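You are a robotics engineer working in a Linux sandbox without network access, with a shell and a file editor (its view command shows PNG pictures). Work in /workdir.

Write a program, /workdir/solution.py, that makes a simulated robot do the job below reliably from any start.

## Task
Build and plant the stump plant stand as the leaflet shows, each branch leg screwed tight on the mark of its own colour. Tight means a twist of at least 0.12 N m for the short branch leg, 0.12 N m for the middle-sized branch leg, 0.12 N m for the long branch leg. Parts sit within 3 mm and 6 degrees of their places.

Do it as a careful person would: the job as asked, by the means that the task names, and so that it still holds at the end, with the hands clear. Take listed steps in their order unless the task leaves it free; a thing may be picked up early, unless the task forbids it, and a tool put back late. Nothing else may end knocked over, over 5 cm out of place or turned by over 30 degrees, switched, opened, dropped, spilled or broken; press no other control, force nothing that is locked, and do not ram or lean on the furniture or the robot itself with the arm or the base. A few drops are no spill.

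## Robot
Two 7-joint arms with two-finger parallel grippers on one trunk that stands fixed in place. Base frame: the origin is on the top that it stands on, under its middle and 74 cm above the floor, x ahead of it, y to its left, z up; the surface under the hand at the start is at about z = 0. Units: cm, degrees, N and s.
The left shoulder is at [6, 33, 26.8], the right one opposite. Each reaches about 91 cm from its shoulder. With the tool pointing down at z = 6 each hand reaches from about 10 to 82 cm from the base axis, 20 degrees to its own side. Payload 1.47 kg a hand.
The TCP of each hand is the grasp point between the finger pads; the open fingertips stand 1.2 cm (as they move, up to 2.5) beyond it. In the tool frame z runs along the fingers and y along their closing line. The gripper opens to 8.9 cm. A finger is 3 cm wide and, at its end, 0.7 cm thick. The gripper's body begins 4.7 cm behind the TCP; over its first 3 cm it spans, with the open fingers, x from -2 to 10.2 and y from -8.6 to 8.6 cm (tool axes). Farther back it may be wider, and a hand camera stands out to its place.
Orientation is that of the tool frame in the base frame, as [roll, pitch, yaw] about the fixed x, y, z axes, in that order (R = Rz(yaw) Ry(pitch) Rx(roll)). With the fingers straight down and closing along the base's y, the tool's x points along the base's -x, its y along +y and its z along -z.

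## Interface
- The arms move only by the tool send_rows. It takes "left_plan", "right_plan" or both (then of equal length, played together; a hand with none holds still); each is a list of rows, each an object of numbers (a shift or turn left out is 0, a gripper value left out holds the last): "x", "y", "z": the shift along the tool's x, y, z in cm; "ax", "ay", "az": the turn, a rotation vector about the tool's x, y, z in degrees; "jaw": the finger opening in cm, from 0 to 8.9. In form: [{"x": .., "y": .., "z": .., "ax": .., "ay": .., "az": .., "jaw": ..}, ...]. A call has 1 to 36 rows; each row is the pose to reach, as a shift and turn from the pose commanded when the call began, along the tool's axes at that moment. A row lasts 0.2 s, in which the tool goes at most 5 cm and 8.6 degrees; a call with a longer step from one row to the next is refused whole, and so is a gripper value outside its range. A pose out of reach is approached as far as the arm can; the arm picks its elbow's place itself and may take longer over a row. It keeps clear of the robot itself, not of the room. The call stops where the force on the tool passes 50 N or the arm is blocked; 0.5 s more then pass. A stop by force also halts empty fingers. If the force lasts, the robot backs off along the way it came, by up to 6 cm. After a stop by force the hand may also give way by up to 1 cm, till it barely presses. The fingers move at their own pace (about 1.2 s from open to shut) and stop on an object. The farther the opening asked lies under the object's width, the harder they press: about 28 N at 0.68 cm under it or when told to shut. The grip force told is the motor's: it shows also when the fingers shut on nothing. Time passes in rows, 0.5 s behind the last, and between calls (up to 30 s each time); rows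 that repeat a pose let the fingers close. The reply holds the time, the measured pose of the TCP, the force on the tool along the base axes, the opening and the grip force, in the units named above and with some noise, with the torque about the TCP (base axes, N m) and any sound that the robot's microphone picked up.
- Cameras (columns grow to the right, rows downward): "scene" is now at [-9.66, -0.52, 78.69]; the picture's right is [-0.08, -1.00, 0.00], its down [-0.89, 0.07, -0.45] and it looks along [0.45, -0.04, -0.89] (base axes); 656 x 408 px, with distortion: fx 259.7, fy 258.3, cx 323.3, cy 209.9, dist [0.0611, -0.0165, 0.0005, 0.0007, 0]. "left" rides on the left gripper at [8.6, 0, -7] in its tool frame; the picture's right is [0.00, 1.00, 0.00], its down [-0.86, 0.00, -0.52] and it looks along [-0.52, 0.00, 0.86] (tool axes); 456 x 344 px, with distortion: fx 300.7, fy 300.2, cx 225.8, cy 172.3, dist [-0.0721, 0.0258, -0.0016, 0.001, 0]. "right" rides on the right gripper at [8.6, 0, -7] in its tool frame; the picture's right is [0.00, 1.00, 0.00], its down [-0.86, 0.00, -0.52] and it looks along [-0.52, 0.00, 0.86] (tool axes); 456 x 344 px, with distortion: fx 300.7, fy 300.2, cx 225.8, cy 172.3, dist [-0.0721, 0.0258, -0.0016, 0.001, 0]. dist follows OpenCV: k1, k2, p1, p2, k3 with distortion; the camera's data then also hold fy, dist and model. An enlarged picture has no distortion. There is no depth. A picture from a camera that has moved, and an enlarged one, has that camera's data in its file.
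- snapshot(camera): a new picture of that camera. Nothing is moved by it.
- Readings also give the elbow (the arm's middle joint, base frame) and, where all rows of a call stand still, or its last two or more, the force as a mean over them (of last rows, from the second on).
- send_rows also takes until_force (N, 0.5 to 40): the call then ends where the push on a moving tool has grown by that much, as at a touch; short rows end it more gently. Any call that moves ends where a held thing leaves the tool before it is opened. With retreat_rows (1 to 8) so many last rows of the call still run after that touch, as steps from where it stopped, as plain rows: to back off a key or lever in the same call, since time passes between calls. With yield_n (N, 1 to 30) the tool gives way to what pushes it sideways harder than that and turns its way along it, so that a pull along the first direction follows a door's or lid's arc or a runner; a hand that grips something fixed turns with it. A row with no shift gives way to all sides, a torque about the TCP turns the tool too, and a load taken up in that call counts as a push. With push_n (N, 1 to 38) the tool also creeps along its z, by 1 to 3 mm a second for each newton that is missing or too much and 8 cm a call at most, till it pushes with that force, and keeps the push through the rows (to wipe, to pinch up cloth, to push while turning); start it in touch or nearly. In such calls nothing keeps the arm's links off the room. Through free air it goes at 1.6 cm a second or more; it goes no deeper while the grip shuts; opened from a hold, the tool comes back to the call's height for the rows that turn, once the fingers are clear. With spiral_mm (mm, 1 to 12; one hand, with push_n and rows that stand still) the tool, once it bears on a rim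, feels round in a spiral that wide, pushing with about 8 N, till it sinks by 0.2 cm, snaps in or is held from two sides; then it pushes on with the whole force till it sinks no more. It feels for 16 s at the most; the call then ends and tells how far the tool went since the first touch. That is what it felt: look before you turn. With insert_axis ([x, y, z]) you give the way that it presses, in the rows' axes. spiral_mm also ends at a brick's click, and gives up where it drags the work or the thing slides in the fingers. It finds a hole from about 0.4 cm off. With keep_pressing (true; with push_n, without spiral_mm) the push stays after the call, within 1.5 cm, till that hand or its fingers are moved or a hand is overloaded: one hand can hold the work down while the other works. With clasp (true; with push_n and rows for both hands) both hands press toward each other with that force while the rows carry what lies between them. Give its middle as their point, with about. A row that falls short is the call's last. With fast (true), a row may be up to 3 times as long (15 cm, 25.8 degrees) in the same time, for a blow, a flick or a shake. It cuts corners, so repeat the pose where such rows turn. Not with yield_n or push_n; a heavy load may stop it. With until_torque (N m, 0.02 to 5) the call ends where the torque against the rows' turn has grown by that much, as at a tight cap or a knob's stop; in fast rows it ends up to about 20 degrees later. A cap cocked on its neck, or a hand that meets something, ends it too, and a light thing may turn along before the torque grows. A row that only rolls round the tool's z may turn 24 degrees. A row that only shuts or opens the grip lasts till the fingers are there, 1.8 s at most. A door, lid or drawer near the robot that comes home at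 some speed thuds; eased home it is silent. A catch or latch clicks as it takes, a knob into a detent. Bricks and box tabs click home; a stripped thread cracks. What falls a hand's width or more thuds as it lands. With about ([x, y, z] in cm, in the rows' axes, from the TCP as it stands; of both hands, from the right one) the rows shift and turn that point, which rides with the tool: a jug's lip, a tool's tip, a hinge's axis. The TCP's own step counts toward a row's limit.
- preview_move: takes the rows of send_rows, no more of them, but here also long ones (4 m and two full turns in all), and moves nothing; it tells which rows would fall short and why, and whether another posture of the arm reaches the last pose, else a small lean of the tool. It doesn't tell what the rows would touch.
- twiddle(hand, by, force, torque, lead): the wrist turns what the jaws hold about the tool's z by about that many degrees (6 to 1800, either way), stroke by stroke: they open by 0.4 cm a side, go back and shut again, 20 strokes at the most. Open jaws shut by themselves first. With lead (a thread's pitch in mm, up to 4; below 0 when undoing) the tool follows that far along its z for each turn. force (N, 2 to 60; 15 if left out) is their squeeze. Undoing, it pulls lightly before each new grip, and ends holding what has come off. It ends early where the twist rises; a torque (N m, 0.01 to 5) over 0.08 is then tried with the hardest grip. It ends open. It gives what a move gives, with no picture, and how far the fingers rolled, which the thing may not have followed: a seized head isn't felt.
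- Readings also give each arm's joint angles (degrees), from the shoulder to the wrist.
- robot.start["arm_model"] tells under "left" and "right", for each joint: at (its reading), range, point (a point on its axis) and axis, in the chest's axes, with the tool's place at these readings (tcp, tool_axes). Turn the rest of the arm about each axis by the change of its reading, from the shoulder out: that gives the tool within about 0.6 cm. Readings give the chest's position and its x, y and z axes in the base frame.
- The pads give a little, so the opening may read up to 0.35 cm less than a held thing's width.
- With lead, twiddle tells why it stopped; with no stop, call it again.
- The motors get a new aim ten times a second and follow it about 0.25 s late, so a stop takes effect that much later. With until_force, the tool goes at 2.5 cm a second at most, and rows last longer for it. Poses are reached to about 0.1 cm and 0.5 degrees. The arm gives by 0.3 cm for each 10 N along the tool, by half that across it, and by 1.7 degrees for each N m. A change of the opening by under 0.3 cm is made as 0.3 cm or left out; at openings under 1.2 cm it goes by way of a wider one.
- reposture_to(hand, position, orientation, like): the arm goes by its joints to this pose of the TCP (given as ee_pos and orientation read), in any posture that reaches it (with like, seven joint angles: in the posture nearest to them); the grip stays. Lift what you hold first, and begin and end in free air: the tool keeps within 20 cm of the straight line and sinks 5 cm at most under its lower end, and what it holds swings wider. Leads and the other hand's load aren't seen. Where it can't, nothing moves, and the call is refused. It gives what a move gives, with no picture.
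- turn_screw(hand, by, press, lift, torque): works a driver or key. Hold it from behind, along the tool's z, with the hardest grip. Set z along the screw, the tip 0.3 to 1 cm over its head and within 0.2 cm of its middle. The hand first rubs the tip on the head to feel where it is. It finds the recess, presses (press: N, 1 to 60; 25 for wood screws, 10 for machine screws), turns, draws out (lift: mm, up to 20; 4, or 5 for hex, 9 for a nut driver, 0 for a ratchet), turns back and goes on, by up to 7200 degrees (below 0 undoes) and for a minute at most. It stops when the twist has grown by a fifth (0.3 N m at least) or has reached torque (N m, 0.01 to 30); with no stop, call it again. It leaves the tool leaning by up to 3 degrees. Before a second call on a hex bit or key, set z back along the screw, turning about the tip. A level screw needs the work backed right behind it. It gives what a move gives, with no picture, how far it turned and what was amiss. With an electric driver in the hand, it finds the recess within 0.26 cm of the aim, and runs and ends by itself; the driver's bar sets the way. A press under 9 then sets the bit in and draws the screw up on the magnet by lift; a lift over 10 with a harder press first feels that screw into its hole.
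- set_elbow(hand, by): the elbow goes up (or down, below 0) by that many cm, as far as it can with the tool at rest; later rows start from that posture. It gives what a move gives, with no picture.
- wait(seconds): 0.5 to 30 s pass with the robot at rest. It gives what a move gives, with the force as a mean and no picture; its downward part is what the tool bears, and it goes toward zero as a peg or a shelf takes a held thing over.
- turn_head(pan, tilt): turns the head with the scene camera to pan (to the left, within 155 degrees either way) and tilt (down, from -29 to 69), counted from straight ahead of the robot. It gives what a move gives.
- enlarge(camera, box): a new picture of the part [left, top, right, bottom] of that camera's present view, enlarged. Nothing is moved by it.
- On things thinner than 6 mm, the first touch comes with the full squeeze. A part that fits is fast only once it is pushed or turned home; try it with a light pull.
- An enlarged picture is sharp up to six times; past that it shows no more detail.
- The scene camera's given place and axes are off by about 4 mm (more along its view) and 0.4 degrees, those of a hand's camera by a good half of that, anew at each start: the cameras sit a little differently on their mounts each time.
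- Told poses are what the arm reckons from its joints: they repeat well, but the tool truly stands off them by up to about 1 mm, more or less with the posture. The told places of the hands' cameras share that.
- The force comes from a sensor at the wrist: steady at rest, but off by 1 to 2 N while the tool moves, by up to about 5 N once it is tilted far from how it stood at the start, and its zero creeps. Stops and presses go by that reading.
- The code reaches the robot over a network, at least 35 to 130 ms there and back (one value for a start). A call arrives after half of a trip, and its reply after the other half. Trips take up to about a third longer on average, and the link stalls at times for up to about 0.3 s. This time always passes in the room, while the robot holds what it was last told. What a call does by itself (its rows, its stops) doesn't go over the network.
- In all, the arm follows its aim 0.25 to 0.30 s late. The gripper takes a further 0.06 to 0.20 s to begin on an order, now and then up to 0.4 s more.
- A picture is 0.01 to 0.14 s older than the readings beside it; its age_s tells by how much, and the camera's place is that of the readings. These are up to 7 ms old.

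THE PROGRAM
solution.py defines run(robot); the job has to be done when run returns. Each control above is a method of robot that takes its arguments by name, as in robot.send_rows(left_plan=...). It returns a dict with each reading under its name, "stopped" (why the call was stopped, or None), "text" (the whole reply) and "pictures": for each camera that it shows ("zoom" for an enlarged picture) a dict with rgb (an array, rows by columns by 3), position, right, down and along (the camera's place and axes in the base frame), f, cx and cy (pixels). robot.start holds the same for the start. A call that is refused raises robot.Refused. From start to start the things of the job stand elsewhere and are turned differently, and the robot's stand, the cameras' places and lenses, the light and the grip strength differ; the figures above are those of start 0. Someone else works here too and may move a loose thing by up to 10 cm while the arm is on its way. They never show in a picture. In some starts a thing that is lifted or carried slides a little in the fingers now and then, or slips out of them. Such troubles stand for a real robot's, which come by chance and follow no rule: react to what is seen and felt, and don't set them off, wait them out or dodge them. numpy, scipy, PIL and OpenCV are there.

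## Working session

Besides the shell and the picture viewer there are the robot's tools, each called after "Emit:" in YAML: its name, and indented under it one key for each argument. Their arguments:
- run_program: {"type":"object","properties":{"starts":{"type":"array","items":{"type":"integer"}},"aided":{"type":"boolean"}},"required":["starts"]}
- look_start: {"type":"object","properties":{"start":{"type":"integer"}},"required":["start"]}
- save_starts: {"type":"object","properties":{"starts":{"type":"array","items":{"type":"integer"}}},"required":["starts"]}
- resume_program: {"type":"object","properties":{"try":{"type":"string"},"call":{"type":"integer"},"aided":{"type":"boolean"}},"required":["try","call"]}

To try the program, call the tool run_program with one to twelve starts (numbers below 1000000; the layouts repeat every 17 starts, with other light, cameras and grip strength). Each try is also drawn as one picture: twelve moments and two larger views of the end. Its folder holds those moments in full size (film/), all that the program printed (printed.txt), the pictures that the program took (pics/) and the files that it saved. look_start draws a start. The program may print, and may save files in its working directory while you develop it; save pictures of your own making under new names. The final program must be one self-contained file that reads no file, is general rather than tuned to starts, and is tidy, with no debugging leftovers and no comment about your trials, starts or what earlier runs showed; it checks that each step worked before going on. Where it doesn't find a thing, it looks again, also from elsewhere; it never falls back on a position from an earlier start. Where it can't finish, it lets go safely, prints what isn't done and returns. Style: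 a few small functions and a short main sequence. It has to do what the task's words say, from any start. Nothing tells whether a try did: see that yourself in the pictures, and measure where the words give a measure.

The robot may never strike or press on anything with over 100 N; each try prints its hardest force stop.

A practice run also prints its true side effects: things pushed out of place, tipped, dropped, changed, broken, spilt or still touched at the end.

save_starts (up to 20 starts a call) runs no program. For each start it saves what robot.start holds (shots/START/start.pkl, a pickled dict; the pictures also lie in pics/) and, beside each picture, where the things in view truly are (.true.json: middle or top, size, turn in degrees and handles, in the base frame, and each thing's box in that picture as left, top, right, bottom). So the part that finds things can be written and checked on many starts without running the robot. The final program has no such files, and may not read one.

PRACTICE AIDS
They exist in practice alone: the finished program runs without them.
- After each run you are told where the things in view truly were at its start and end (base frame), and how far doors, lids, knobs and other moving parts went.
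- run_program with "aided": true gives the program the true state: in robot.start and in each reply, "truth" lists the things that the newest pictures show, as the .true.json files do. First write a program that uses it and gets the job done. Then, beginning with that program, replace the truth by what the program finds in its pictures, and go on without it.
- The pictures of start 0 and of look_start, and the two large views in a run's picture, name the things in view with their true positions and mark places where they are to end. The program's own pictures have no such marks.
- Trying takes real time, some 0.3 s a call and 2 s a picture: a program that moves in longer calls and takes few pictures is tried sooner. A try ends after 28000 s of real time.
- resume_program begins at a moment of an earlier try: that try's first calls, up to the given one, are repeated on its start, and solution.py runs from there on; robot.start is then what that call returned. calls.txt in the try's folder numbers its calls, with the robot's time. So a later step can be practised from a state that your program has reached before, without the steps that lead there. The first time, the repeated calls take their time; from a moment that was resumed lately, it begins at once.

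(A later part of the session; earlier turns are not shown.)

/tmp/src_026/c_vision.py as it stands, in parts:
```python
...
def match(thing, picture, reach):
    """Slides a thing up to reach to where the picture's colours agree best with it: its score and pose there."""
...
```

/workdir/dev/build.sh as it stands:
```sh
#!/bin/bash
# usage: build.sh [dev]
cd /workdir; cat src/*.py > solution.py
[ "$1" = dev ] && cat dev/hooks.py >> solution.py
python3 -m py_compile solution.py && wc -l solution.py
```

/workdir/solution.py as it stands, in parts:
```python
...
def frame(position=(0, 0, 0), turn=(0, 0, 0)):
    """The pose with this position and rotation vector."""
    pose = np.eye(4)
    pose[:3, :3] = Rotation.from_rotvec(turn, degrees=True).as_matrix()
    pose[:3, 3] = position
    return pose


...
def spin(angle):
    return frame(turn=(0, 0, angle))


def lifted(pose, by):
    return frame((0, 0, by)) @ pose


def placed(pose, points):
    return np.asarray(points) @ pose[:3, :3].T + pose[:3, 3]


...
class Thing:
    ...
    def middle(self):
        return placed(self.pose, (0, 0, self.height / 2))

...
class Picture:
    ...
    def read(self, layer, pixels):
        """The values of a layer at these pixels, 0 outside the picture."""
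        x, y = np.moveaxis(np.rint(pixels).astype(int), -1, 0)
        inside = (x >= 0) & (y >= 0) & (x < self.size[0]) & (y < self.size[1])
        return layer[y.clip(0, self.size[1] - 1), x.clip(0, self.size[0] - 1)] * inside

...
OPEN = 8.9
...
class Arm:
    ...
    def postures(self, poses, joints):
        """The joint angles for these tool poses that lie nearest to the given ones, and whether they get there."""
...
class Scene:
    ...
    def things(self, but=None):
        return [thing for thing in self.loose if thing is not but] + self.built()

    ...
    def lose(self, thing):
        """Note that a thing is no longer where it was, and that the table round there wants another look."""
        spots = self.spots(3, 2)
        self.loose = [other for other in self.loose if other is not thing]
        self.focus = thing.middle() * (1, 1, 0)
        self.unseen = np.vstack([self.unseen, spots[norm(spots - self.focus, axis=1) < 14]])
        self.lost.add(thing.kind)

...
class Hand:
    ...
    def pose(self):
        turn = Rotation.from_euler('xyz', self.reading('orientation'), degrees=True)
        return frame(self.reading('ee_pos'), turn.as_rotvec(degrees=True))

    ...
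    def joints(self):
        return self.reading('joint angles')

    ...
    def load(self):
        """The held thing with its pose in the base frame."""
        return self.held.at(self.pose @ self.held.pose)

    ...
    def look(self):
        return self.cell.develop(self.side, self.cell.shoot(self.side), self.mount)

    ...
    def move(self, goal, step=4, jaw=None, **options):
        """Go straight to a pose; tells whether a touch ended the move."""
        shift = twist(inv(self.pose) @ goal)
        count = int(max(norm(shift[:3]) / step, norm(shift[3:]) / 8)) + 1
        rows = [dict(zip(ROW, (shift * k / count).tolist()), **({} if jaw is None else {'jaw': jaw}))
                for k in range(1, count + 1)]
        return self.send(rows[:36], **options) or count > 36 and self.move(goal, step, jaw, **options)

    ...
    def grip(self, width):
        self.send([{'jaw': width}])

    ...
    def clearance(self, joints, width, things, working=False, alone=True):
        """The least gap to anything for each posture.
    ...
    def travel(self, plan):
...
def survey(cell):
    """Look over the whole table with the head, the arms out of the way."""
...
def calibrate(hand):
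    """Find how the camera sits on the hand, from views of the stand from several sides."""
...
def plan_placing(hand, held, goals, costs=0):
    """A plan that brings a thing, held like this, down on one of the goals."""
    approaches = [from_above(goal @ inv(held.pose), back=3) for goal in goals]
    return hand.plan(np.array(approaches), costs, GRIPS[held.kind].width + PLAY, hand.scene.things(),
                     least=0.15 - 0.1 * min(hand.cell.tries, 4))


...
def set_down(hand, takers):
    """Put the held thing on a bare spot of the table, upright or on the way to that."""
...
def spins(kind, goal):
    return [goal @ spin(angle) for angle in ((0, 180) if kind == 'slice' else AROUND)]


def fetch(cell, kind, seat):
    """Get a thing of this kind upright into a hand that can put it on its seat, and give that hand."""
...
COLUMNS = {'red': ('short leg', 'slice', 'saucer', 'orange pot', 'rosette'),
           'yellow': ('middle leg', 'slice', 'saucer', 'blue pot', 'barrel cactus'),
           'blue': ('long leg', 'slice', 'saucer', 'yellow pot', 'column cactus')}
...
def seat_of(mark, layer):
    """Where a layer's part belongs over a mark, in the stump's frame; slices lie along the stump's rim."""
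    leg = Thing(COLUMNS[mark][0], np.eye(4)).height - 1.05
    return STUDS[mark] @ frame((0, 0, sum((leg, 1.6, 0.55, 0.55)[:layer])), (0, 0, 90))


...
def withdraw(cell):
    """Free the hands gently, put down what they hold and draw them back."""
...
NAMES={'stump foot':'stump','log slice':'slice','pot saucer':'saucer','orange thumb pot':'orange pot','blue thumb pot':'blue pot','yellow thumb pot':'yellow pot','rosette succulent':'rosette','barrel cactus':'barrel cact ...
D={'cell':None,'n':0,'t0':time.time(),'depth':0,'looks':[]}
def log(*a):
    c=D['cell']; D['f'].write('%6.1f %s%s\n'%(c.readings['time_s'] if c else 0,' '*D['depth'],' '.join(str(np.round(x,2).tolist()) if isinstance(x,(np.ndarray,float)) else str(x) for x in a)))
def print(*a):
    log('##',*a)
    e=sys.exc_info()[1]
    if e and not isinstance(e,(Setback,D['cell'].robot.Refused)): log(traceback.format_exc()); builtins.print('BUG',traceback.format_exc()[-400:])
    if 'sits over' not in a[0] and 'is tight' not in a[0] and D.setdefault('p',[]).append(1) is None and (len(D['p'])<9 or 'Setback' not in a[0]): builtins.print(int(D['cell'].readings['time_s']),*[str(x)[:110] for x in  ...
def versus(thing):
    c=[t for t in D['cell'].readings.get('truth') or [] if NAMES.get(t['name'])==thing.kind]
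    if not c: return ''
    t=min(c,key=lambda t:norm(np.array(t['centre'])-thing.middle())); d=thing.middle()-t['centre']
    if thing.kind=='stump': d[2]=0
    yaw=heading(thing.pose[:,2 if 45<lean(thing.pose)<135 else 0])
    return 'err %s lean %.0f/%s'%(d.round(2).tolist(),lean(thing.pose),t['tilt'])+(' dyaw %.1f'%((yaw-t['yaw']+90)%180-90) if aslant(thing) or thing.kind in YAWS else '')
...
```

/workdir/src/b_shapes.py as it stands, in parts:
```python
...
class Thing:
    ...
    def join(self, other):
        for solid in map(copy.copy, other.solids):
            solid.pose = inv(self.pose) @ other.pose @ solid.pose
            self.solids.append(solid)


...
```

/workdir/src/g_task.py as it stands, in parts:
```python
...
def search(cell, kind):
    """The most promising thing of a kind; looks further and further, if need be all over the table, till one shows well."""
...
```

```bash
cd /workdir && grep -h "lose .* act$" runs/02[016]_start*/log.txt | sed 's/  */ /g' | cut -c1-60 | awk '{$1="";print}' | tr '\n' ';'; echo; grep -h "STOP call" runs/02[016]_start*/log.txt | sed 's/.*STOP call [0-9]* //' | cut -c1-70 | sed 's/row [0-9]*/row N/; s/(left/(X/; s/(right/(X/' | sort | uniq -c | sort -rn | head; grep -h "ADOPT" runs/026*/log.txt | wc -l
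```

```text
 lose middle leg 0.00 [37,-34] z13.6 act; lose middle leg 0.00 [21,14] z7.0 act; lose middle leg 0.00 [45,1] L90 z7.0 act; lose slice 0.00 [12,-12] z6.7 act; lose middle leg 0.00 [24,14] L90 z7.0 act; lose short leg 0.00 [25,3] L90 z7.0 act; lose middle leg 0.00 [30,29] L90 z7.0 act; lose slice 0.00 [26,-7] z7.0 act; lose slice 0.00 [16,10] z7.0 act;
     10 send_rows stopped in row N (X hand): it sank and bears again, or i
      6 send_rows stopped in row N (X hand): it sank and bears again, or is
      3 send_rows stopped in row N (X hand): the held thing left the tool; 
      3 reposture_to stopped (X hand): the held thing left the tool; the c
      2 send_rows stopped in row N (X hand): the held thing left the tool;
      2 reposture_to stopped (X hand): the arm was blocked (arm near the ot
      1 reposture_to stopped (X hand): the held thing left the tool; the co
      1 reposture_to stopped (X hand): the arm was blocked (forearm on some
      1 reposture_to stopped (X hand): the arm was blocked (arm near the ro
      1 reposture_to stopped (X hand): the arm was blocked (arm near the r
21
```

```bash
cd /workdir && cat > dev/chaos.py <<'E'

# ==== chaos drill
TODO=[]
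def jobs(scene):
    if not D.get('init'):
        D['init']=1; D['rng']=rng=np.random.default_rng(int(abs(sum(D['cell'].robot.start['left_joint angles']))*10))
        pick=[(m,l) for l in (1,2,3,4) for m in rng.permutation(list(COLUMNS))[:2 if l!=4 else 3]]+[(rng.choice(list(COLUMNS)),0)]
        for k in rng.permutation(len(pick)): TODO.extend([(str(pick[k][0]),pick[k][1],0),(str(pick[k][0]),pick[k][1],1)])
    return [t[:2] for t in TODO] if D['cell'].readings['time_s']<1500 else []
def advance(cell):
    for hand in cell.hands:
        if not hand.calibrated: calibrate(hand)
    m,l,phase=TODO[0]; kind=COLUMNS[m][l]; rng=D['rng']
    D['fails']=D.get('fails',0)+1
    if D['fails']>7: log('## GIVEUP',kind); builtins.print('GIVEUP',kind); D['fails']=0; TODO.pop(0); TODO[:]=[t for t in TODO if COLUMNS[t[0]][t[1]]!=kind]; return
    holding=[h for h in cell.hands if h.held]
    hand=holding[0] if holding else fetch(cell,kind,seat_of(m,l))
    TODO.pop(0); cell.tries=0; D['fails']=0
    hand.look(); v=versus(hand.load()); log('## GOT',kind,phase,'after %.0f'%(cell.readings['time_s']-D.get('td',0)) if phase else '',v)
    if phase: set_down(hand,cell.hands); return
    mode=rng.random()
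    if mode<.25:
        plan=plan_placing(hand,hand.held,spins(kind,cell.scene.stump.pose@seat_of(m,l if l<2 else 1)))
        if plan: hand.travel(plan)
    else:
        a=rng.uniform(0,360); goal=lifted(hand.pose,rng.uniform(2,8)); goal=frame(goal[:3,3],placed(spin(a),(rng.uniform(5,28),0,0)))@frame(-goal[:3,3])@goal
        j,ok=hand.arm.postures(goal[None],hand.joints[None])
        if ok[0] and hand.clearance(j,hand.width,cell.scene.things())[0]>1: hand.move(goal)
    thing=hand.load(); hand.held=None; hand.grip(OPEN); cell.scene.lose(thing); D['td']=cell.readings['time_s']
    log('## DROP',kind,thing.middle())
    withdraw(cell); survey(cell)
    log('## LIES',[(t['centre'],t['tilt']) for t in cell.readings.get('truth') or [] if NAMES.get(t['name'])==kind])
E
dev/build.sh dev && cat dev/chaos.py >> solution.py && python3 -c "compile(open('/workdir/solution.py').read(),'s','exec')" && rm -rf /tmp/src_028 && cp -r src /tmp/src_028
```

```text
2013 solution.py
```

Emit:
run_program:
  starts: [0,1,2,4,5,6,8,9,11,13]
  aided: true

```text
start 0: the program ran to its end; ended at 1168 s after 854 calls; force stops 0; side effects: none; picture: runs/028_start0/film.png
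truly, at the start (base frame, cm): stump foot middle [30.9, -17.6, 2.9], turned 38.0 degrees; log slice middle [13.6, 9.3, 1.0], turned 37.0 degrees; pot saucer middle [42.2, -27.9, 0.8], turned -34.0 degrees; orange thumb pot middle [65.6, -31.0, 2.1], turned 32.0 degrees; log slice middle [6.8, -10.2, 1.0], turned 103.0 degrees; pot saucer middle [50.2, -36.5, 0.8], turned -17.0 degrees; blue thumb pot middle [53.6, -28.3, 2.1], turned -59.0 degrees; barrel cactus middle [41.9, -44.9, 3.2], turned -132.0 degrees; log slice middle [21.5, -2.3, 1.0], turned 143.0 degrees; pot saucer middle [69.4, -16.1, 0.8], turned -72.0 degrees; yellow thumb pot middle [61.6, -39.6, 2.1], turned 119.0 degrees; column cactus middle [50.6, -46.3, 4.0], turned 58.0 degrees; short branch leg middle [24.6, 2.6, 1.1], turned -139.0 degrees; middle-sized branch leg middle [21.8, 14.7, 1.1], turned -20.0 degrees; long branch leg middle [25.7, 9.7, 5.9], turned -39.0 degrees; plant stand leaflet middle [52.5, 6.3, 13.3], turned -43.0 degrees
truly, at the end (base frame, cm): stump foot middle [30.9, -17.6, 2.9], turned 38.0 degrees; log slice middle [9.3, -2.7, 1.0], turned -39.0 degrees; pot saucer middle [42.2, -27.9, 0.8], turned -34.0 degrees; orange thumb pot middle [24.6, -31.3, 2.1], turned 116.0 degrees; rosette succulent middle [30.2, -53.7, 2.9], turned 111.0 degrees; log slice middle [13.5, -14.1, 1.0], turned 141.0 degrees; pot saucer middle [38.6, -39.6, 0.8], turned -140.0 degrees; blue thumb pot middle [55.6, -22.7, 2.1], turned 85.0 degrees; barrel cactus middle [41.4, -48.1, 3.2], turned -93.0 degrees; log slice middle [21.9, 0.1, 1.0], turned 59.0 degrees; pot saucer middle [68.3, -17.7, 0.8], turned -71.0 degrees; yellow thumb pot middle [61.6, -39.6, 2.1], turned 119.0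 degrees; column cactus middle [52.8, -36.8, 4.0], turned -156.0 degrees; short branch leg middle [47.1, -14.1, 2.1], turned -45.0 degrees; middle-sized branch leg middle [21.8, 14.7, 1.1], turned -20.0 degrees; long branch leg middle [27.6, 28.4, 4.7], turned -8.0 degrees
1019 Setback: the slice slipped out of the fingers.
1168 The stand is built and planted.
real 2378 cpu 199

start 1: the program ran to its end; ended at 1603 s after 1002 calls; force stops 0; side effects: none; picture: runs/028_start1/film.png
truly, at the start (base frame, cm): stump foot middle [35.4, -17.3, 2.9], turned -22.0 degrees; log slice middle [27.9, 2.8, 1.0], turned -10.0 degrees; pot saucer middle [46.7, -1.2, 0.8], turned 66.0 degrees; orange thumb pot middle [56.5, -31.3, 2.1], turned -128.0 degrees; rosette succulent middle [54.5, -24.0, 2.9], turned 57.0 degrees; log slice middle [8.3, -19.6, 1.0], turned 111.0 degrees; pot saucer middle [65.0, -23.4, 0.8], turned 174.0 degrees; blue thumb pot middle [53.8, -52.3, 2.1], turned -86.0 degrees; barrel cactus middle [48.1, -32.5, 3.2], turned 165.0 degrees; log slice middle [15.8, 13.1, 1.0], turned 69.0 degrees; pot saucer middle [76.5, -31.9, 0.8], turned -138.0 degrees; yellow thumb pot middle [66.4, -38.2, 2.1], turned -78.0 degrees; column cactus middle [57.8, -15.3, 4.0], turned -28.0 degrees; short branch leg middle [40.3, 3.6, 2.3], turned -143.0 degrees; middle-sized branch leg middle [37.7, 16.0, 1.1], turned -152.0 degrees; long branch leg middle [31.0, 14.2, 5.9], turned -45.0 degrees
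truly, at the end (base frame, cm): stump foot middle [35.4, -17.3, 2.9], turned -22.0 degrees; log slice middle [29.0, 29.5, 1.0], turned -1.0 degrees; pot saucer middle [30.5, -8.1, 0.8], turned -3.0 degrees; orange thumb pot middle [56.5, -31.3, 2.1], turned -128.0 degrees; rosette succulent middle [26.6, -30.0, 2.9], turned 44.0 degrees; log slice middle [20.6, 4.0, 1.0], turned 120.0 degrees; pot saucer middle [66.1, -23.9, 0.8], turned 164.0 degrees; blue thumb pot middle [35.2, -49.6, 2.1], turned -64.0 degrees; barrel cactus middle [40.6, -38.2, 3.2], turned 79.0 degrees; log slice middle [12.1, 12.4, 1.0], turned 79.0 degrees; pot saucer middle [74.4, -33.8, 0.8], turned -147.0 degrees; yellow thumb pot middle [66.4, -38.2, 2.1], turned -78.0 degrees; column cactus middle [54.7, -12.8, 4.0], turned -83.0 degrees; short branch leg middle [18.0, -10.2, 2.1], turned 79.0 degrees; middle-sized branch leg middle [37.7, 16.0, 1.1], turned -152.0 degrees; long branch leg middle [31.0, 14.2, 5.9], turned -45.0 degrees
414 Setback: the barrel cactus slipped out of the fingers.
472 Setback: the barrel cactus slipped out of the fingers.
534 Setback: the barrel cactus slipped out of the fingers.
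1228 Setback: the column cactus keeps getting away.
1601 The stand is built and planted.
real 3029 cpu 406

start 2: the program ran to its end; ended at 1722 s after 1099 calls; force stops 0; side effects: none; picture: runs/028_start2/film.png
truly, at the start (base frame, cm): stump foot middle [28.1, -27.1, 2.9], turned -129.0 degrees; log slice middle [10.0, -21.2, 1.0], turned -138.0 degrees; pot saucer middle [39.3, -13.8, 0.8], turned -44.0 degrees; orange thumb pot middle [49.2, -26.2, 2.1], turned 116.0 degrees; rosette succulent middle [51.9, -53.3, 2.9], turned 3.0 degrees; log slice middle [3.0, -11.3, 1.0], turned 38.0 degrees; pot saucer middle [44.5, -34.2, 0.8], turned -79.0 degrees; blue thumb pot middle [47.7, -16.5, 2.1], turned 50.0 degrees; log slice middle [22.7, -3.9, 1.0], turned -9.0 degrees; pot saucer middle [52.6, -41.5, 0.8], turned -130.0 degrees; yellow thumb pot middle [64.6, -27.5, 2.1], turned -10.0 degrees; column cactus middle [75.1, -31.2, 4.0], turned -153.0 degrees; short branch leg middle [36.7, -7.2, 1.1], turned 142.0 degrees; middle-sized branch leg middle [13.3, 10.3, 1.1], turned -150.0 degrees; long branch leg middle [24.8, 7.5, 5.9], turned -42.0 degrees; plant stand leaflet middle [53.1, 0.1, 13.3], turned -44.0 degrees
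truly, at the end (base frame, cm): stump foot middle [28.1, -27.1, 2.9], turned -129.0 degrees; log slice middle [20.2, -4.0, 1.0], turned 139.0 degrees; pot saucer middle [42.7, -15.4, 0.8], turned 130.0 degrees; orange thumb pot middle [40.2, -57.7, 2.1], turned -11.0 degrees; log slice middle [25.6, 24.3, 1.0], turned -179.0 degrees; pot saucer middle [44.5, -34.2, 0.8], turned -79.0 degrees; blue thumb pot middle [51.3, -23.8, 2.1], turned -24.0 degrees; barrel cactus middle [29.5, -47.7, 3.2], turned -11.0 degrees; log slice middle [20.3, -17.0, 1.0], turned 67.0 degrees; pot saucer middle [54.3, -43.6, 0.8], turned -131.0 degrees; yellow thumb pot middle [64.6, -27.5, 2.1], turned -10.0 degrees; column cactus middle [57.0, -35.0, 4.0], turned -178.0 degrees; short branch leg middle [36.7, -7.2, 1.1], turned 142.0 degrees; middle-sized branch leg middle [13.3, 10.3, 1.1], turned -150.0 degrees; long branch leg middle [24.8, 7.5, 5.9], turned -42.0 degrees
truly, parts that move: resin scale tare button slides from 0 (shut) to 2 (open) mm: -0 at the start, -0 to -0 on the way, -0 at the end
827 Setback: stopped (right hand): the arm was blocked (arm near the robot's body); the commanded pose is now the 
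917 Setback: stopped (right hand): the arm was blocked (hand on the robot's body); the commanded pose is now the m
1330 Setback: the rosette is nowhere to be seen.
1712 Setback: stopped (left hand): the arm was blocked; the commanded pose is now the measured one.
1720 The stand is built and planted.
real 3105 cpu 337

start 4: the program ran to its end; ended at 1686 s after 1053 calls; force stops 0; side effects: none; picture: runs/028_start4/film.png
truly, at the start (base frame, cm): stump foot middle [44.4, -1.5, 2.9], turned 0.0 degrees; log slice middle [27.7, -1.4, 1.0], turned 27.0 degrees; pot saucer middle [50.0, -15.2, 0.8], turned 12.0 degrees; orange thumb pot middle [78.2, 6.1, 2.1], turned -8.0 degrees; rosette succulent middle [57.8, 11.8, 2.9], turned -173.0 degrees; log slice middle [11.3, -9.0, 1.0], turned -43.0 degrees; pot saucer middle [71.6, -6.2, 0.8], turned -18.0 degrees; blue thumb pot middle [64.9, 16.1, 2.1], turned -30.0 degrees; barrel cactus middle [74.7, 25.6, 3.2], turned -18.0 degrees; log slice middle [8.7, 20.1, 1.0], turned -95.0 degrees; pot saucer middle [80.0, -10.5, 0.8], turned -23.0 degrees; yellow thumb pot middle [59.1, -2.5, 2.1], turned -2.0 degrees; column cactus middle [65.7, 7.0, 4.0], turned -171.0 degrees; short branch leg middle [15.6, 10.9, 1.1], turned 120.0 degrees; middle-sized branch leg middle [43.5, 10.3, 1.1], turned -45.0 degrees; long branch leg middle [23.8, 14.3, 5.9], turned -4.0 degrees
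truly, at the end (base frame, cm): stump foot middle [44.4, -1.5, 2.9], turned 0.0 degrees; log slice middle [27.7, -1.4, 1.0], turned 27.0 degrees; pot saucer middle [50.0, -15.2, 0.8], turned 12.0 degrees; orange thumb pot middle [53.6, -26.2, 2.1], turned -40.0 degrees; rosette succulent middle [29.7, -18.3, 2.9], turned 162.0 degrees; log slice middle [11.3, -9.0, 1.0], turned -43.0 degrees; pot saucer middle [57.6, 13.8, 0.8], turned 29.0 degrees; blue thumb pot middle [65.7, -22.2, 2.1], turned 106.0 degrees; barrel cactus middle [74.2, 32.9, 1.8], turned -5.0 degrees; log slice middle [21.6, -10.4, 1.0], turned -160.0 degrees; pot saucer middle [69.7, -14.2, 0.8], turned -118.0 degrees; yellow thumb pot middle [59.1, -2.5, 2.1], turned -2.0 degrees; column cactus middle [17.5, 1.5, 4.0], turned 78.0 degrees; short branch leg middle [15.6, 10.9, 1.1], turned 120.0 degrees; middle-sized branch leg middle [41.7, -26.2, 3.4], turned 156.0 degrees; long branch leg middle [23.8, 14.3, 5.9], turned -4.0 degrees
1035 Setback: the barrel cactus keeps getting away.
1241 Setback: the barrel cactus keeps getting away.
1276 Setback: no hand can get at the barrel cactus.
1474 Setback: the barrel cactus keeps getting away.
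1673 Setback: the barrel cactus keeps getting away.
1684 The stand is built and planted.
real 3264 cpu 453

start 5: the program ran to its end; ended at 1550 s after 915 calls; force stops 0; side effects: ps plant1 on the floor; picture: runs/028_start5/film.png
truly, at the start (base frame, cm): stump foot middle [27.3, -11.8, 2.9], turned -93.0 degrees; log slice middle [34.8, 5.1, 1.0], turned 6.0 degrees; pot saucer middle [27.7, -28.9, 0.8], turned 15.0 degrees; orange thumb pot middle [54.8, -41.6, 2.1], turned 70.0 degrees; rosette succulent middle [42.4, -15.5, 2.9], turned -64.0 degrees; log slice middle [22.9, 22.5, 1.0], turned 17.0 degrees; pot saucer middle [24.8, -39.8, 0.8], turned -132.0 degrees; blue thumb pot middle [46.2, -43.4, 2.1], turned 159.0 degrees; log slice middle [34.6, 19.0, 1.0], turned -40.0 degrees; pot saucer middle [37.7, -31.0, 0.8], turned -78.0 degrees; yellow thumb pot middle [43.6, -23.0, 2.1], turned 123.0 degrees; column cactus middle [41.6, -5.2, 4.0], turned 16.0 degrees; short branch leg middle [32.6, 27.1, 1.1], turned 172.0 degrees; middle-sized branch leg middle [21.0, 13.8, 1.1], turned -154.0 degrees; long branch leg middle [45.6, 23.7, 5.9], turned -86.0 degrees; plant stand leaflet middle [61.6, -6.8, 13.3], turned -90.0 degrees
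truly, at the end (base frame, cm): stump foot middle [27.3, -11.8, 2.9], turned -93.0 degrees; log slice middle [34.8, 5.1, 1.0], turned 6.0 degrees; pot saucer middle [27.7, -28.9, 0.8], turned 15.0 degrees; orange thumb pot middle [54.8, -41.6, 2.1], turned 70.0 degrees; rosette succulent middle [42.4, -15.5, 2.9], turned -64.0 degrees; log slice middle [22.9, 22.5, 1.0], turned 17.0 degrees; pot saucer middle [24.8, -39.8, 0.8], turned -132.0 degrees; blue thumb pot middle [46.2, -43.4, 2.1], turned 159.0 degrees; barrel cactus middle [-9.3, 58.0, -72.2], turned 4.0 degrees; log slice middle [34.6, 19.0, 1.0], turned -40.0 degrees; pot saucer middle [12.3, -14.0, 0.8], turned -107.0 degrees; yellow thumb pot middle [43.6, -23.0, 2.1], turned 123.0 degrees; column cactus middle [41.6, -5.2, 4.0], turned 16.0 degrees; short branch leg middle [32.6, 27.1, 1.1], turned 172.0 degrees; middle-sized branch leg middle [21.0, 13.8, 1.1], turned -154.0 degrees; long branch leg middle [45.6, 23.7, 5.9], turned -86.0 degrees
596 Setback: the barrel cactus is nowhere to be seen.
999 Setback: stopped (left hand): the arm was blocked (arm near the robot's body); the commanded pose is now the m
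1471 Setback: the barrel cactus is nowhere to be seen.
1542 Setback: stopped (right hand): the arm was blocked (arm near the robot's body); the commanded pose is now the 
1549 The stand is built and planted.
real 2771 cpu 305

start 6: the program ran to its end; ended at 1969 s after 1006 calls; force stops 0; side effects: none; picture: runs/028_start6/film.png
truly, at the start (base frame, cm): stump foot middle [26.0, -36.2, 2.9], turned -89.0 degrees; log slice middle [16.9, -17.6, 1.0], turned 71.0 degrees; pot saucer middle [53.9, -62.2, 0.8], turned -51.0 degrees; orange thumb pot middle [37.1, -60.0, 2.1], turned -134.0 degrees; rosette succulent middle [44.6, -49.1, 2.9], turned 119.0 degrees; log slice middle [21.2, 1.3, 1.0], turned 67.0 degrees; pot saucer middle [22.6, -62.8, 0.8], turned -89.0 degrees; blue thumb pot middle [16.7, -54.1, 2.1], turned 3.0 degrees; barrel cactus middle [41.1, -40.4, 3.2], turned 78.0 degrees; log slice middle [36.0, -13.4, 1.0], turned -84.0 degrees; pot saucer middle [32.8, -70.6, 0.8], turned 90.0 degrees; yellow thumb pot middle [5.8, -51.0, 2.1], turned 73.0 degrees; column cactus middle [45.7, -30.7, 4.0], turned -96.0 degrees; short branch leg middle [27.4, -16.5, 1.1], turned 84.0 degrees; middle-sized branch leg middle [39.2, -4.9, 1.1], turned -166.0 degrees; long branch leg middle [46.9, -6.6, 5.9], turned -89.0 degrees
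truly, at the end (base frame, cm): stump foot middle [26.0, -36.2, 2.9], turned -89.0 degrees; log slice middle [20.0, -18.1, 1.0], turned 39.0 degrees; pot saucer middle [60.1, -62.1, 0.8], turned -40.0 degrees; orange thumb pot middle [37.1, -60.0, 2.1], turned -134.0 degrees; rosette succulent middle [41.6, -44.6, 1.8], turned 155.0 degrees; log slice middle [6.2, 4.6, 2.9], turned 145.0 degrees; pot saucer middle [28.1, -63.0, 0.8], turned -103.0 degrees; barrel cactus middle [44.1, -30.1, 3.2], turned 31.0 degrees; log slice middle [56.0, 6.0, 1.0], turned -40.0 degrees; pot saucer middle [48.1, -62.1, 0.8], turned 100.0 degrees; yellow thumb pot middle [32.1, -50.1, 2.1], turned -98.0 degrees; column cactus middle [36.0, 10.0, 4.0], turned -44.0 degrees; short branch leg middle [32.1, -18.0, 2.1], turned 98.0 degrees; middle-sized branch leg middle [39.2, -4.9, 1.1], turned -166.0 degrees; long branch leg middle [46.9, -6.6, 5.9], turned -89.0 degrees
1957 Setback: the rosette keeps getting away.
1967 The stand is built and planted.
real 3855 cpu 705

start 8: the program ran to its end; ended at 2149 s after 830 calls; force stops 0; side effects: none; picture: runs/028_start8/film.png
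truly, at the start (base frame, cm): stump foot middle [38.1, 3.7, 2.9], turned -176.0 degrees; log slice middle [58.1, 4.5, 1.0], turned -148.0 degrees; pot saucer middle [4.3, 15.9, 0.8], turned 178.0 degrees; orange thumb pot middle [16.6, 14.6, 2.1], turned 85.0 degrees; rosette succulent middle [39.0, -10.8, 2.9], turned -91.0 degrees; log slice middle [74.7, 1.8, 1.0], turned -70.0 degrees; pot saucer middle [3.7, -18.8, 0.8], turned 96.0 degrees; blue thumb pot middle [18.7, -3.6, 2.1], turned 141.0 degrees; barrel cactus middle [32.4, -12.4, 3.2], turned -68.0 degrees; log slice middle [71.3, -22.5, 1.0], turned 150.0 degrees; pot saucer middle [11.9, -12.7, 0.8], turned 94.0 degrees; yellow thumb pot middle [10.1, 6.3, 2.1], turned -12.0 degrees; column cactus middle [10.9, -22.4, 4.0], turned -90.0 degrees; short branch leg middle [56.7, -11.9, 1.1], turned 169.0 degrees; middle-sized branch leg middle [21.4, -18.7, 1.1], turned 81.0 degrees; long branch leg middle [61.0, -17.1, 5.9], turned -177.0 degrees
truly, at the end (base frame, cm): stump foot middle [38.1, 3.7, 2.9], turned -176.0 degrees; log slice middle [58.1, 4.5, 1.0], turned -148.0 degrees; pot saucer middle [4.3, 15.9, 0.8], turned 178.0 degrees; orange thumb pot middle [16.6, 14.6, 2.1], turned 85.0 degrees; rosette succulent middle [52.6, 22.0, 1.7], turned 44.0 degrees; log slice middle [74.7, 1.8, 1.0], turned -70.0 degrees; pot saucer middle [3.7, -18.8, 0.8], turned 96.0 degrees; blue thumb pot middle [18.7, -3.6, 2.1], turned 141.0 degrees; barrel cactus middle [26.1, -12.9, 1.8], turned -90.0 degrees; log slice middle [71.3, -22.5, 1.0], turned 150.0 degrees; pot saucer middle [11.9, -12.7, 0.8], turned 94.0 degrees; yellow thumb pot middle [10.1, 6.3, 2.1], turned -12.0 degrees; column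 cactus middle [10.9, -22.4, 4.0], turned -90.0 degrees; short branch leg middle [56.7, -11.9, 1.1], turned 169.0 degrees; middle-sized branch leg middle [21.4, -18.7, 1.1], turned 81.0 degrees; long branch leg middle [61.0, -17.1, 5.9], turned -177.0 degrees
832 Setback: the rosette keeps getting away.
2137 Setback: the rosette keeps getting away.
2147 The stand is built and planted.
real 4385 cpu 1206

start 9: the program ran to its end; ended at 1716 s after 909 calls; force stops 0; side effects: none; picture: runs/028_start9/film.png
truly, at the start (base frame, cm): stump foot middle [35.9, -20.8, 2.9], turned -53.0 degrees; log slice middle [20.0, -14.1, 1.0], turned 47.0 degrees; pot saucer middle [44.5, -37.1, 0.8], turned -53.0 degrees; orange thumb pot middle [55.2, -13.2, 2.1], turned -145.0 degrees; rosette succulent middle [52.5, -33.5, 2.9], turned -11.0 degrees; log slice middle [10.3, -8.5, 1.0], turned 85.0 degrees; pot saucer middle [47.8, -9.0, 0.8], turned 86.0 degrees; blue thumb pot middle [78.6, -24.8, 2.1], turned -22.0 degrees; barrel cactus middle [53.5, -41.9, 3.2], turned 54.0 degrees; log slice middle [39.4, 27.9, 1.0], turned 159.0 degrees; pot saucer middle [68.9, -33.6, 0.8], turned -34.0 degrees; yellow thumb pot middle [57.5, -25.5, 2.1], turned -172.0 degrees; column cactus middle [59.8, -39.1, 4.0], turned -129.0 degrees; short branch leg middle [11.6, 2.2, 1.1], turned -20.0 degrees; middle-sized branch leg middle [17.8, 8.7, 1.1], turned -119.0 degrees; long branch leg middle [33.2, 5.8, 5.9], turned -46.0 degrees
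truly, at the end (base frame, cm): stump foot middle [35.9, -20.8, 2.9], turned -53.0 degrees; log slice middle [20.0, -14.1, 1.0], turned 47.0 degrees; pot saucer middle [44.5, -37.1, 0.8], turned -53.0 degrees; orange thumb pot middle [55.2, -13.2, 2.1], turned -145.0 degrees; rosette succulent middle [48.9, -33.1, 1.8], turned 41.0 degrees; log slice middle [10.3, -8.5, 1.0], turned 85.0 degrees; pot saucer middle [47.8, -9.0, 0.8], turned 86.0 degrees; blue thumb pot middle [78.6, -24.8, 2.1], turned -22.0 degrees; barrel cactus middle [53.5, -41.9, 3.2], turned 54.0 degrees; log slice middle [39.4, 27.9, 1.0], turned 159.0 degrees; pot saucer middle [68.9, -33.6, 0.8], turned -34.0 degrees; yellow thumb pot middle [57.5, -25.5, 2.1], turned -172.0 degrees; column cactus middle [59.8, -39.1, 4.0], turned -129.0 degrees; short branch leg middle [23.7, 22.8, 2.1], turned 178.0 degrees; middle-sized branch leg middle [17.8, 8.7, 1.1], turned -119.0 degrees; long branch leg middle [33.2, 5.8, 5.9], turned -46.0 degrees
1704 Setback: the rosette keeps getting away.
1715 The stand is built and planted.
real 3157 cpu 430

start 11: the program ran to its end; ended at 2160 s after 1131 calls; force stops 0; side effects: none; picture: runs/028_start11/film.png
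truly, at the start (base frame, cm): stump foot middle [22.4, -18.3, 2.9], turned -84.0 degrees; log slice middle [13.9, -0.9, 1.0], turned 36.0 degrees; pot saucer middle [39.8, -21.7, 0.8], turned -146.0 degrees; orange thumb pot middle [19.2, -34.6, 2.1], turned -117.0 degrees; rosette succulent middle [43.2, -46.8, 2.9], turned 9.0 degrees; log slice middle [22.8, 11.4, 1.0], turned 65.0 degrees; barrel cactus middle [34.3, -49.3, 3.2], turned 48.0 degrees; log slice middle [33.1, 1.1, 1.0], turned -95.0 degrees; yellow thumb pot middle [26.9, -44.1, 2.1], turned -1.0 degrees; column cactus middle [36.1, -34.1, 4.0], turned 54.0 degrees; short branch leg middle [44.3, -8.5, 1.1], turned 171.0 degrees; middle-sized branch leg middle [38.5, -28.9, 1.1], turned 65.0 degrees; long branch leg middle [42.5, 11.4, 5.9], turned -95.0 degrees; plant stand leaflet middle [58.0, -19.5, 13.3], turned -90.0 degrees; peg strip middle [42.0, 5.4, 1.1], turned -95.0 degrees
truly, at the end (base frame, cm): stump foot middle [22.4, -18.3, 2.9], turned -84.0 degrees; log slice middle [13.9, -0.9, 1.0], turned 36.0 degrees; pot saucer middle [39.0, -16.5, 0.8], turned -156.0 degrees; orange thumb pot middle [55.0, -48.6, 2.1], turned -120.0 degrees; rosette succulent middle [25.0, -15.6, 7.9], turned -142.0 degrees; log slice middle [22.8, 11.4, 1.0], turned 65.0 degrees; barrel cactus middle [35.0, -48.5, 3.2], turned -117.0 degrees; log slice middle [33.1, 1.1, 1.0], turned -95.0 degrees; yellow thumb pot middle [26.9, -44.1, 2.1], turned -1.0 degrees; column cactus middle [39.0, 27.4, 4.0], turned 157.0 degrees; short branch leg middle [44.3, -8.5, 1.1], turned 171.0 degrees; middle-sized branch leg middle [38.5, -28.9, 1.1], turned 65.0 degrees; long branch leg middle [42.5, 11.4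, 5.9], turned -95.0 degrees
612 Setback: stopped (right hand): the arm was blocked (hand on the robot's body); the commanded pose is now the m
766 Setback: stopped (right hand): the arm was blocked (arm near the robot's body); the commanded pose is now the 
1352 Setback: the rosette is nowhere to be seen.
2150 Setback: stopped (right hand): the arm was blocked; the commanded pose is now the measured one.
2157 The stand is built and planted.
real 3588 cpu 604

start 13: the program ran to its end; ended at 1524 s after 922 calls; force stops 0; side effects: none; picture: runs/028_start13/film.png
truly, at the start (base frame, cm): stump foot middle [42.2, -7.9, 2.9], turned 20.0 degrees; log slice middle [10.3, 8.9, 1.0], turned -172.0 degrees; pot saucer middle [63.1, -17.7, 0.8], turned -9.0 degrees; orange thumb pot middle [84.9, -1.5, 2.1], turned -22.0 degrees; rosette succulent middle [77.8, -4.6, 2.9], turned 172.0 degrees; log slice middle [9.0, -11.8, 1.0], turned -24.0 degrees; pot saucer middle [61.3, -9.9, 0.8], turned -176.0 degrees; blue thumb pot middle [44.6, 17.5, 2.1], turned -98.0 degrees; barrel cactus middle [63.1, 12.4, 3.2], turned 9.0 degrees; log slice middle [21.0, 3.6, 1.0], turned -10.0 degrees; pot saucer middle [73.8, 26.9, 0.8], turned 118.0 degrees; yellow thumb pot middle [69.5, -0.8, 2.1], turned -57.0 degrees; column cactus middle [58.7, 1.2, 4.0], turned -106.0 degrees; short branch leg middle [39.3, 10.7, 1.1], turned -81.0 degrees; middle-sized branch leg middle [22.8, -4.5, 1.1], turned 26.0 degrees; long branch leg middle [19.6, 16.6, 5.9], turned -4.0 degrees
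truly, at the end (base frame, cm): stump foot middle [42.2, -7.9, 2.9], turned 20.0 degrees; log slice middle [10.3, 8.9, 1.0], turned -172.0 degrees; pot saucer middle [69.2, -22.4, 0.8], turned -13.0 degrees; orange thumb pot middle [84.9, -1.5, 2.1], turned -22.0 degrees; rosette succulent middle [53.3, -26.4, 2.9], turned -20.0 degrees; log slice middle [9.0, -11.8, 1.0], turned -24.0 degrees; pot saucer middle [61.3, -9.9, 0.8], turned -176.0 degrees; blue thumb pot middle [44.6, 17.5, 2.1], turned -98.0 degrees; barrel cactus middle [63.1, 12.4, 3.2], turned 9.0 degrees; log slice middle [25.2, 5.9, 1.0], turned -40.0 degrees; pot saucer middle [44.9, -9.9, 5.8], turned 84.0 degrees; yellow thumb pot middle [61.3, 1.7, 2.1], turned -75.0 degrees; column cactus middle [29.2, -26.3, 4.0], turned -24.0 degrees; short branch leg middle [39.3, 10.7, 1.1], turned -81.0 degrees; middle-sized branch leg middle [22.8, -4.5, 1.1], turned 26.0 degrees; long branch leg middle [19.6, 16.6, 5.9], turned -4.0 degrees
947 Setback: the rosette is nowhere to be seen.
1379 Setback: the rosette is nowhere to be seen.
1388 Setback: stopped (right hand): the arm was blocked (arm near the robot's body); the commanded pose is now the 
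1524 The stand is built and planted.
real 2802 cpu 321
```

```bash
cd /workdir; cat > dev/drops.py <<'E'
import glob,re,sys
for d in sorted(glob.glob('/workdir/runs/%s_start*'%sys.argv[1]),key=lambda d:int(d.split('start')[1])):
    out=[]; cur=None
    for l in open(d+'/log.txt'):
        m=re.match(r'\s*([\d.]+) +## (DROP|LIES|GOT|GIVEUP) (.*)',l)
        if not m: continue
        t=float(m[1])
        if m[2]=='DROP': cur=[t,m[3].split(' [')[0].replace(' cactus',''),'']
        if m[2]=='LIES' and cur:
            L=eval(m[3]); odd=[x for x in L if x[1]>5] or L[:1]
            cur[2]='L%d'%odd[0][1]+('@%.0f'%odd[0][0][2] if odd[0][0][2]>4.8 else '') if odd else '?'
        if m[2]=='GOT' and cur and 'after' in m[3]:
            tl=re.search(r'lean \d+/(\d+)',m[3]); out.append('%s %s %.0fs%s'%(cur[1],cur[2],t-cur[0],'' if tl and int(tl[1])<6 else ' BAD%s'%(tl and tl[1]))+(' (t%.0f)'%cur[0] if t-cur[0]>130 else '')); cur=None
    if cur: out.append('%s %s NEVER (t%.0f)'%(cur[1],cur[2],cur[0]))
    print(d.split('start')[1],' | '.join(out))
E
python3 dev/drops.py 028
```

```text
0 short leg L90 72s | blue pot L76 74s | saucer L0 29s | rosette ? 79s | column L100 163s (t575) | orange pot L0@7 27s | barrel L96 90s | slice L0 34s | slice L0 28s | saucer L0 29s
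1 slice L0 81s | short leg L0 46s | barrel L99 291s (t356) | slice L0 37s | rosette L0@8 39s | saucer L0 34s | column L80 355s (t904) | blue pot L76 76s | saucer L0 NEVER (t1595)
2 orange pot L0@7 31s | slice L0 173s (t154) | slice L0 31s | blue pot L76@7 95s | saucer L0 31s | saucer L0 30s | column L0 33s | rosette L80 NEVER (t750)
4 blue pot L76 112s | middle leg L90 140s (t291) | saucer L0 60s | orange pot L0 34s | column L100 68s | slice L0 38s | barrel L80 NEVER (t846)
5 saucer L0 36s | barrel ? NEVER (t199)
6 column L0@9 51s | slice L90 44s | saucer L176 47s | saucer L180 43s | yellow pot L76 78s | short leg L0 42s | slice L90 37s | barrel L99 397s (t769) | rosette L80 NEVER (t1199)
8 rosette L80 NEVER (t87)
9 short leg L90 82s | rosette L80 NEVER (t245)
11 barrel L80 86s | saucer L0 40s | column L0@9 40s | orange pot L76 78s | rosette L179@8 NEVER (t508)
13 saucer L0 36s | column L80 90s | slice L0 37s | yellow pot L0 34s | rosette L80 1051s (t453)
```

```bash
cd /workdir && wc -l src/*.py && ls dev runs | head -80
```

```text
   72 src/a_head.py
  153 src/b_shapes.py
   28 src/c_colours.py
  253 src/c_vision.py
  121 src/d_arm.py
  303 src/e_scene.py
  274 src/f_robot.py
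  694 src/g_task.py
 1898 total
dev:
at.py
base0.py
boot.py
build.sh
chaos.py
coleval.py
colfit.py
drops.py
f.sh
fake.py
geo5.pkl
hooks.py
kin0.py
lg.sh
lib.py
score.py
t_arm.py
t_det.py
t_leaf.py
t_mount.py
train0.py
train1.py
train2.py
view.py

runs:
002_start1
003_start5
004_start0
004_start11
004_start5
004_start8
005_start5
006_start5
007_start5
008_start5
009_start5
010_start5
011_start0
011_start13
011_start8
012_start13
014_start8
015_start0
015_start1
015_start2
015_start3
015_start4
015_start5
015_start6
015_start7
016_start10
016_start11
016_start12
016_start13
016_start14
016_start15
016_start16
016_start9
017_start15
018_start5
019_start0
019_start5
019_start9
020_start17
020_start18
020_start19
020_start20
020_start21
020_start22
020_start23
020_start24
020_start25
020_start26
020_start27
020_start32
021_start17
021_start18
021_start19
```

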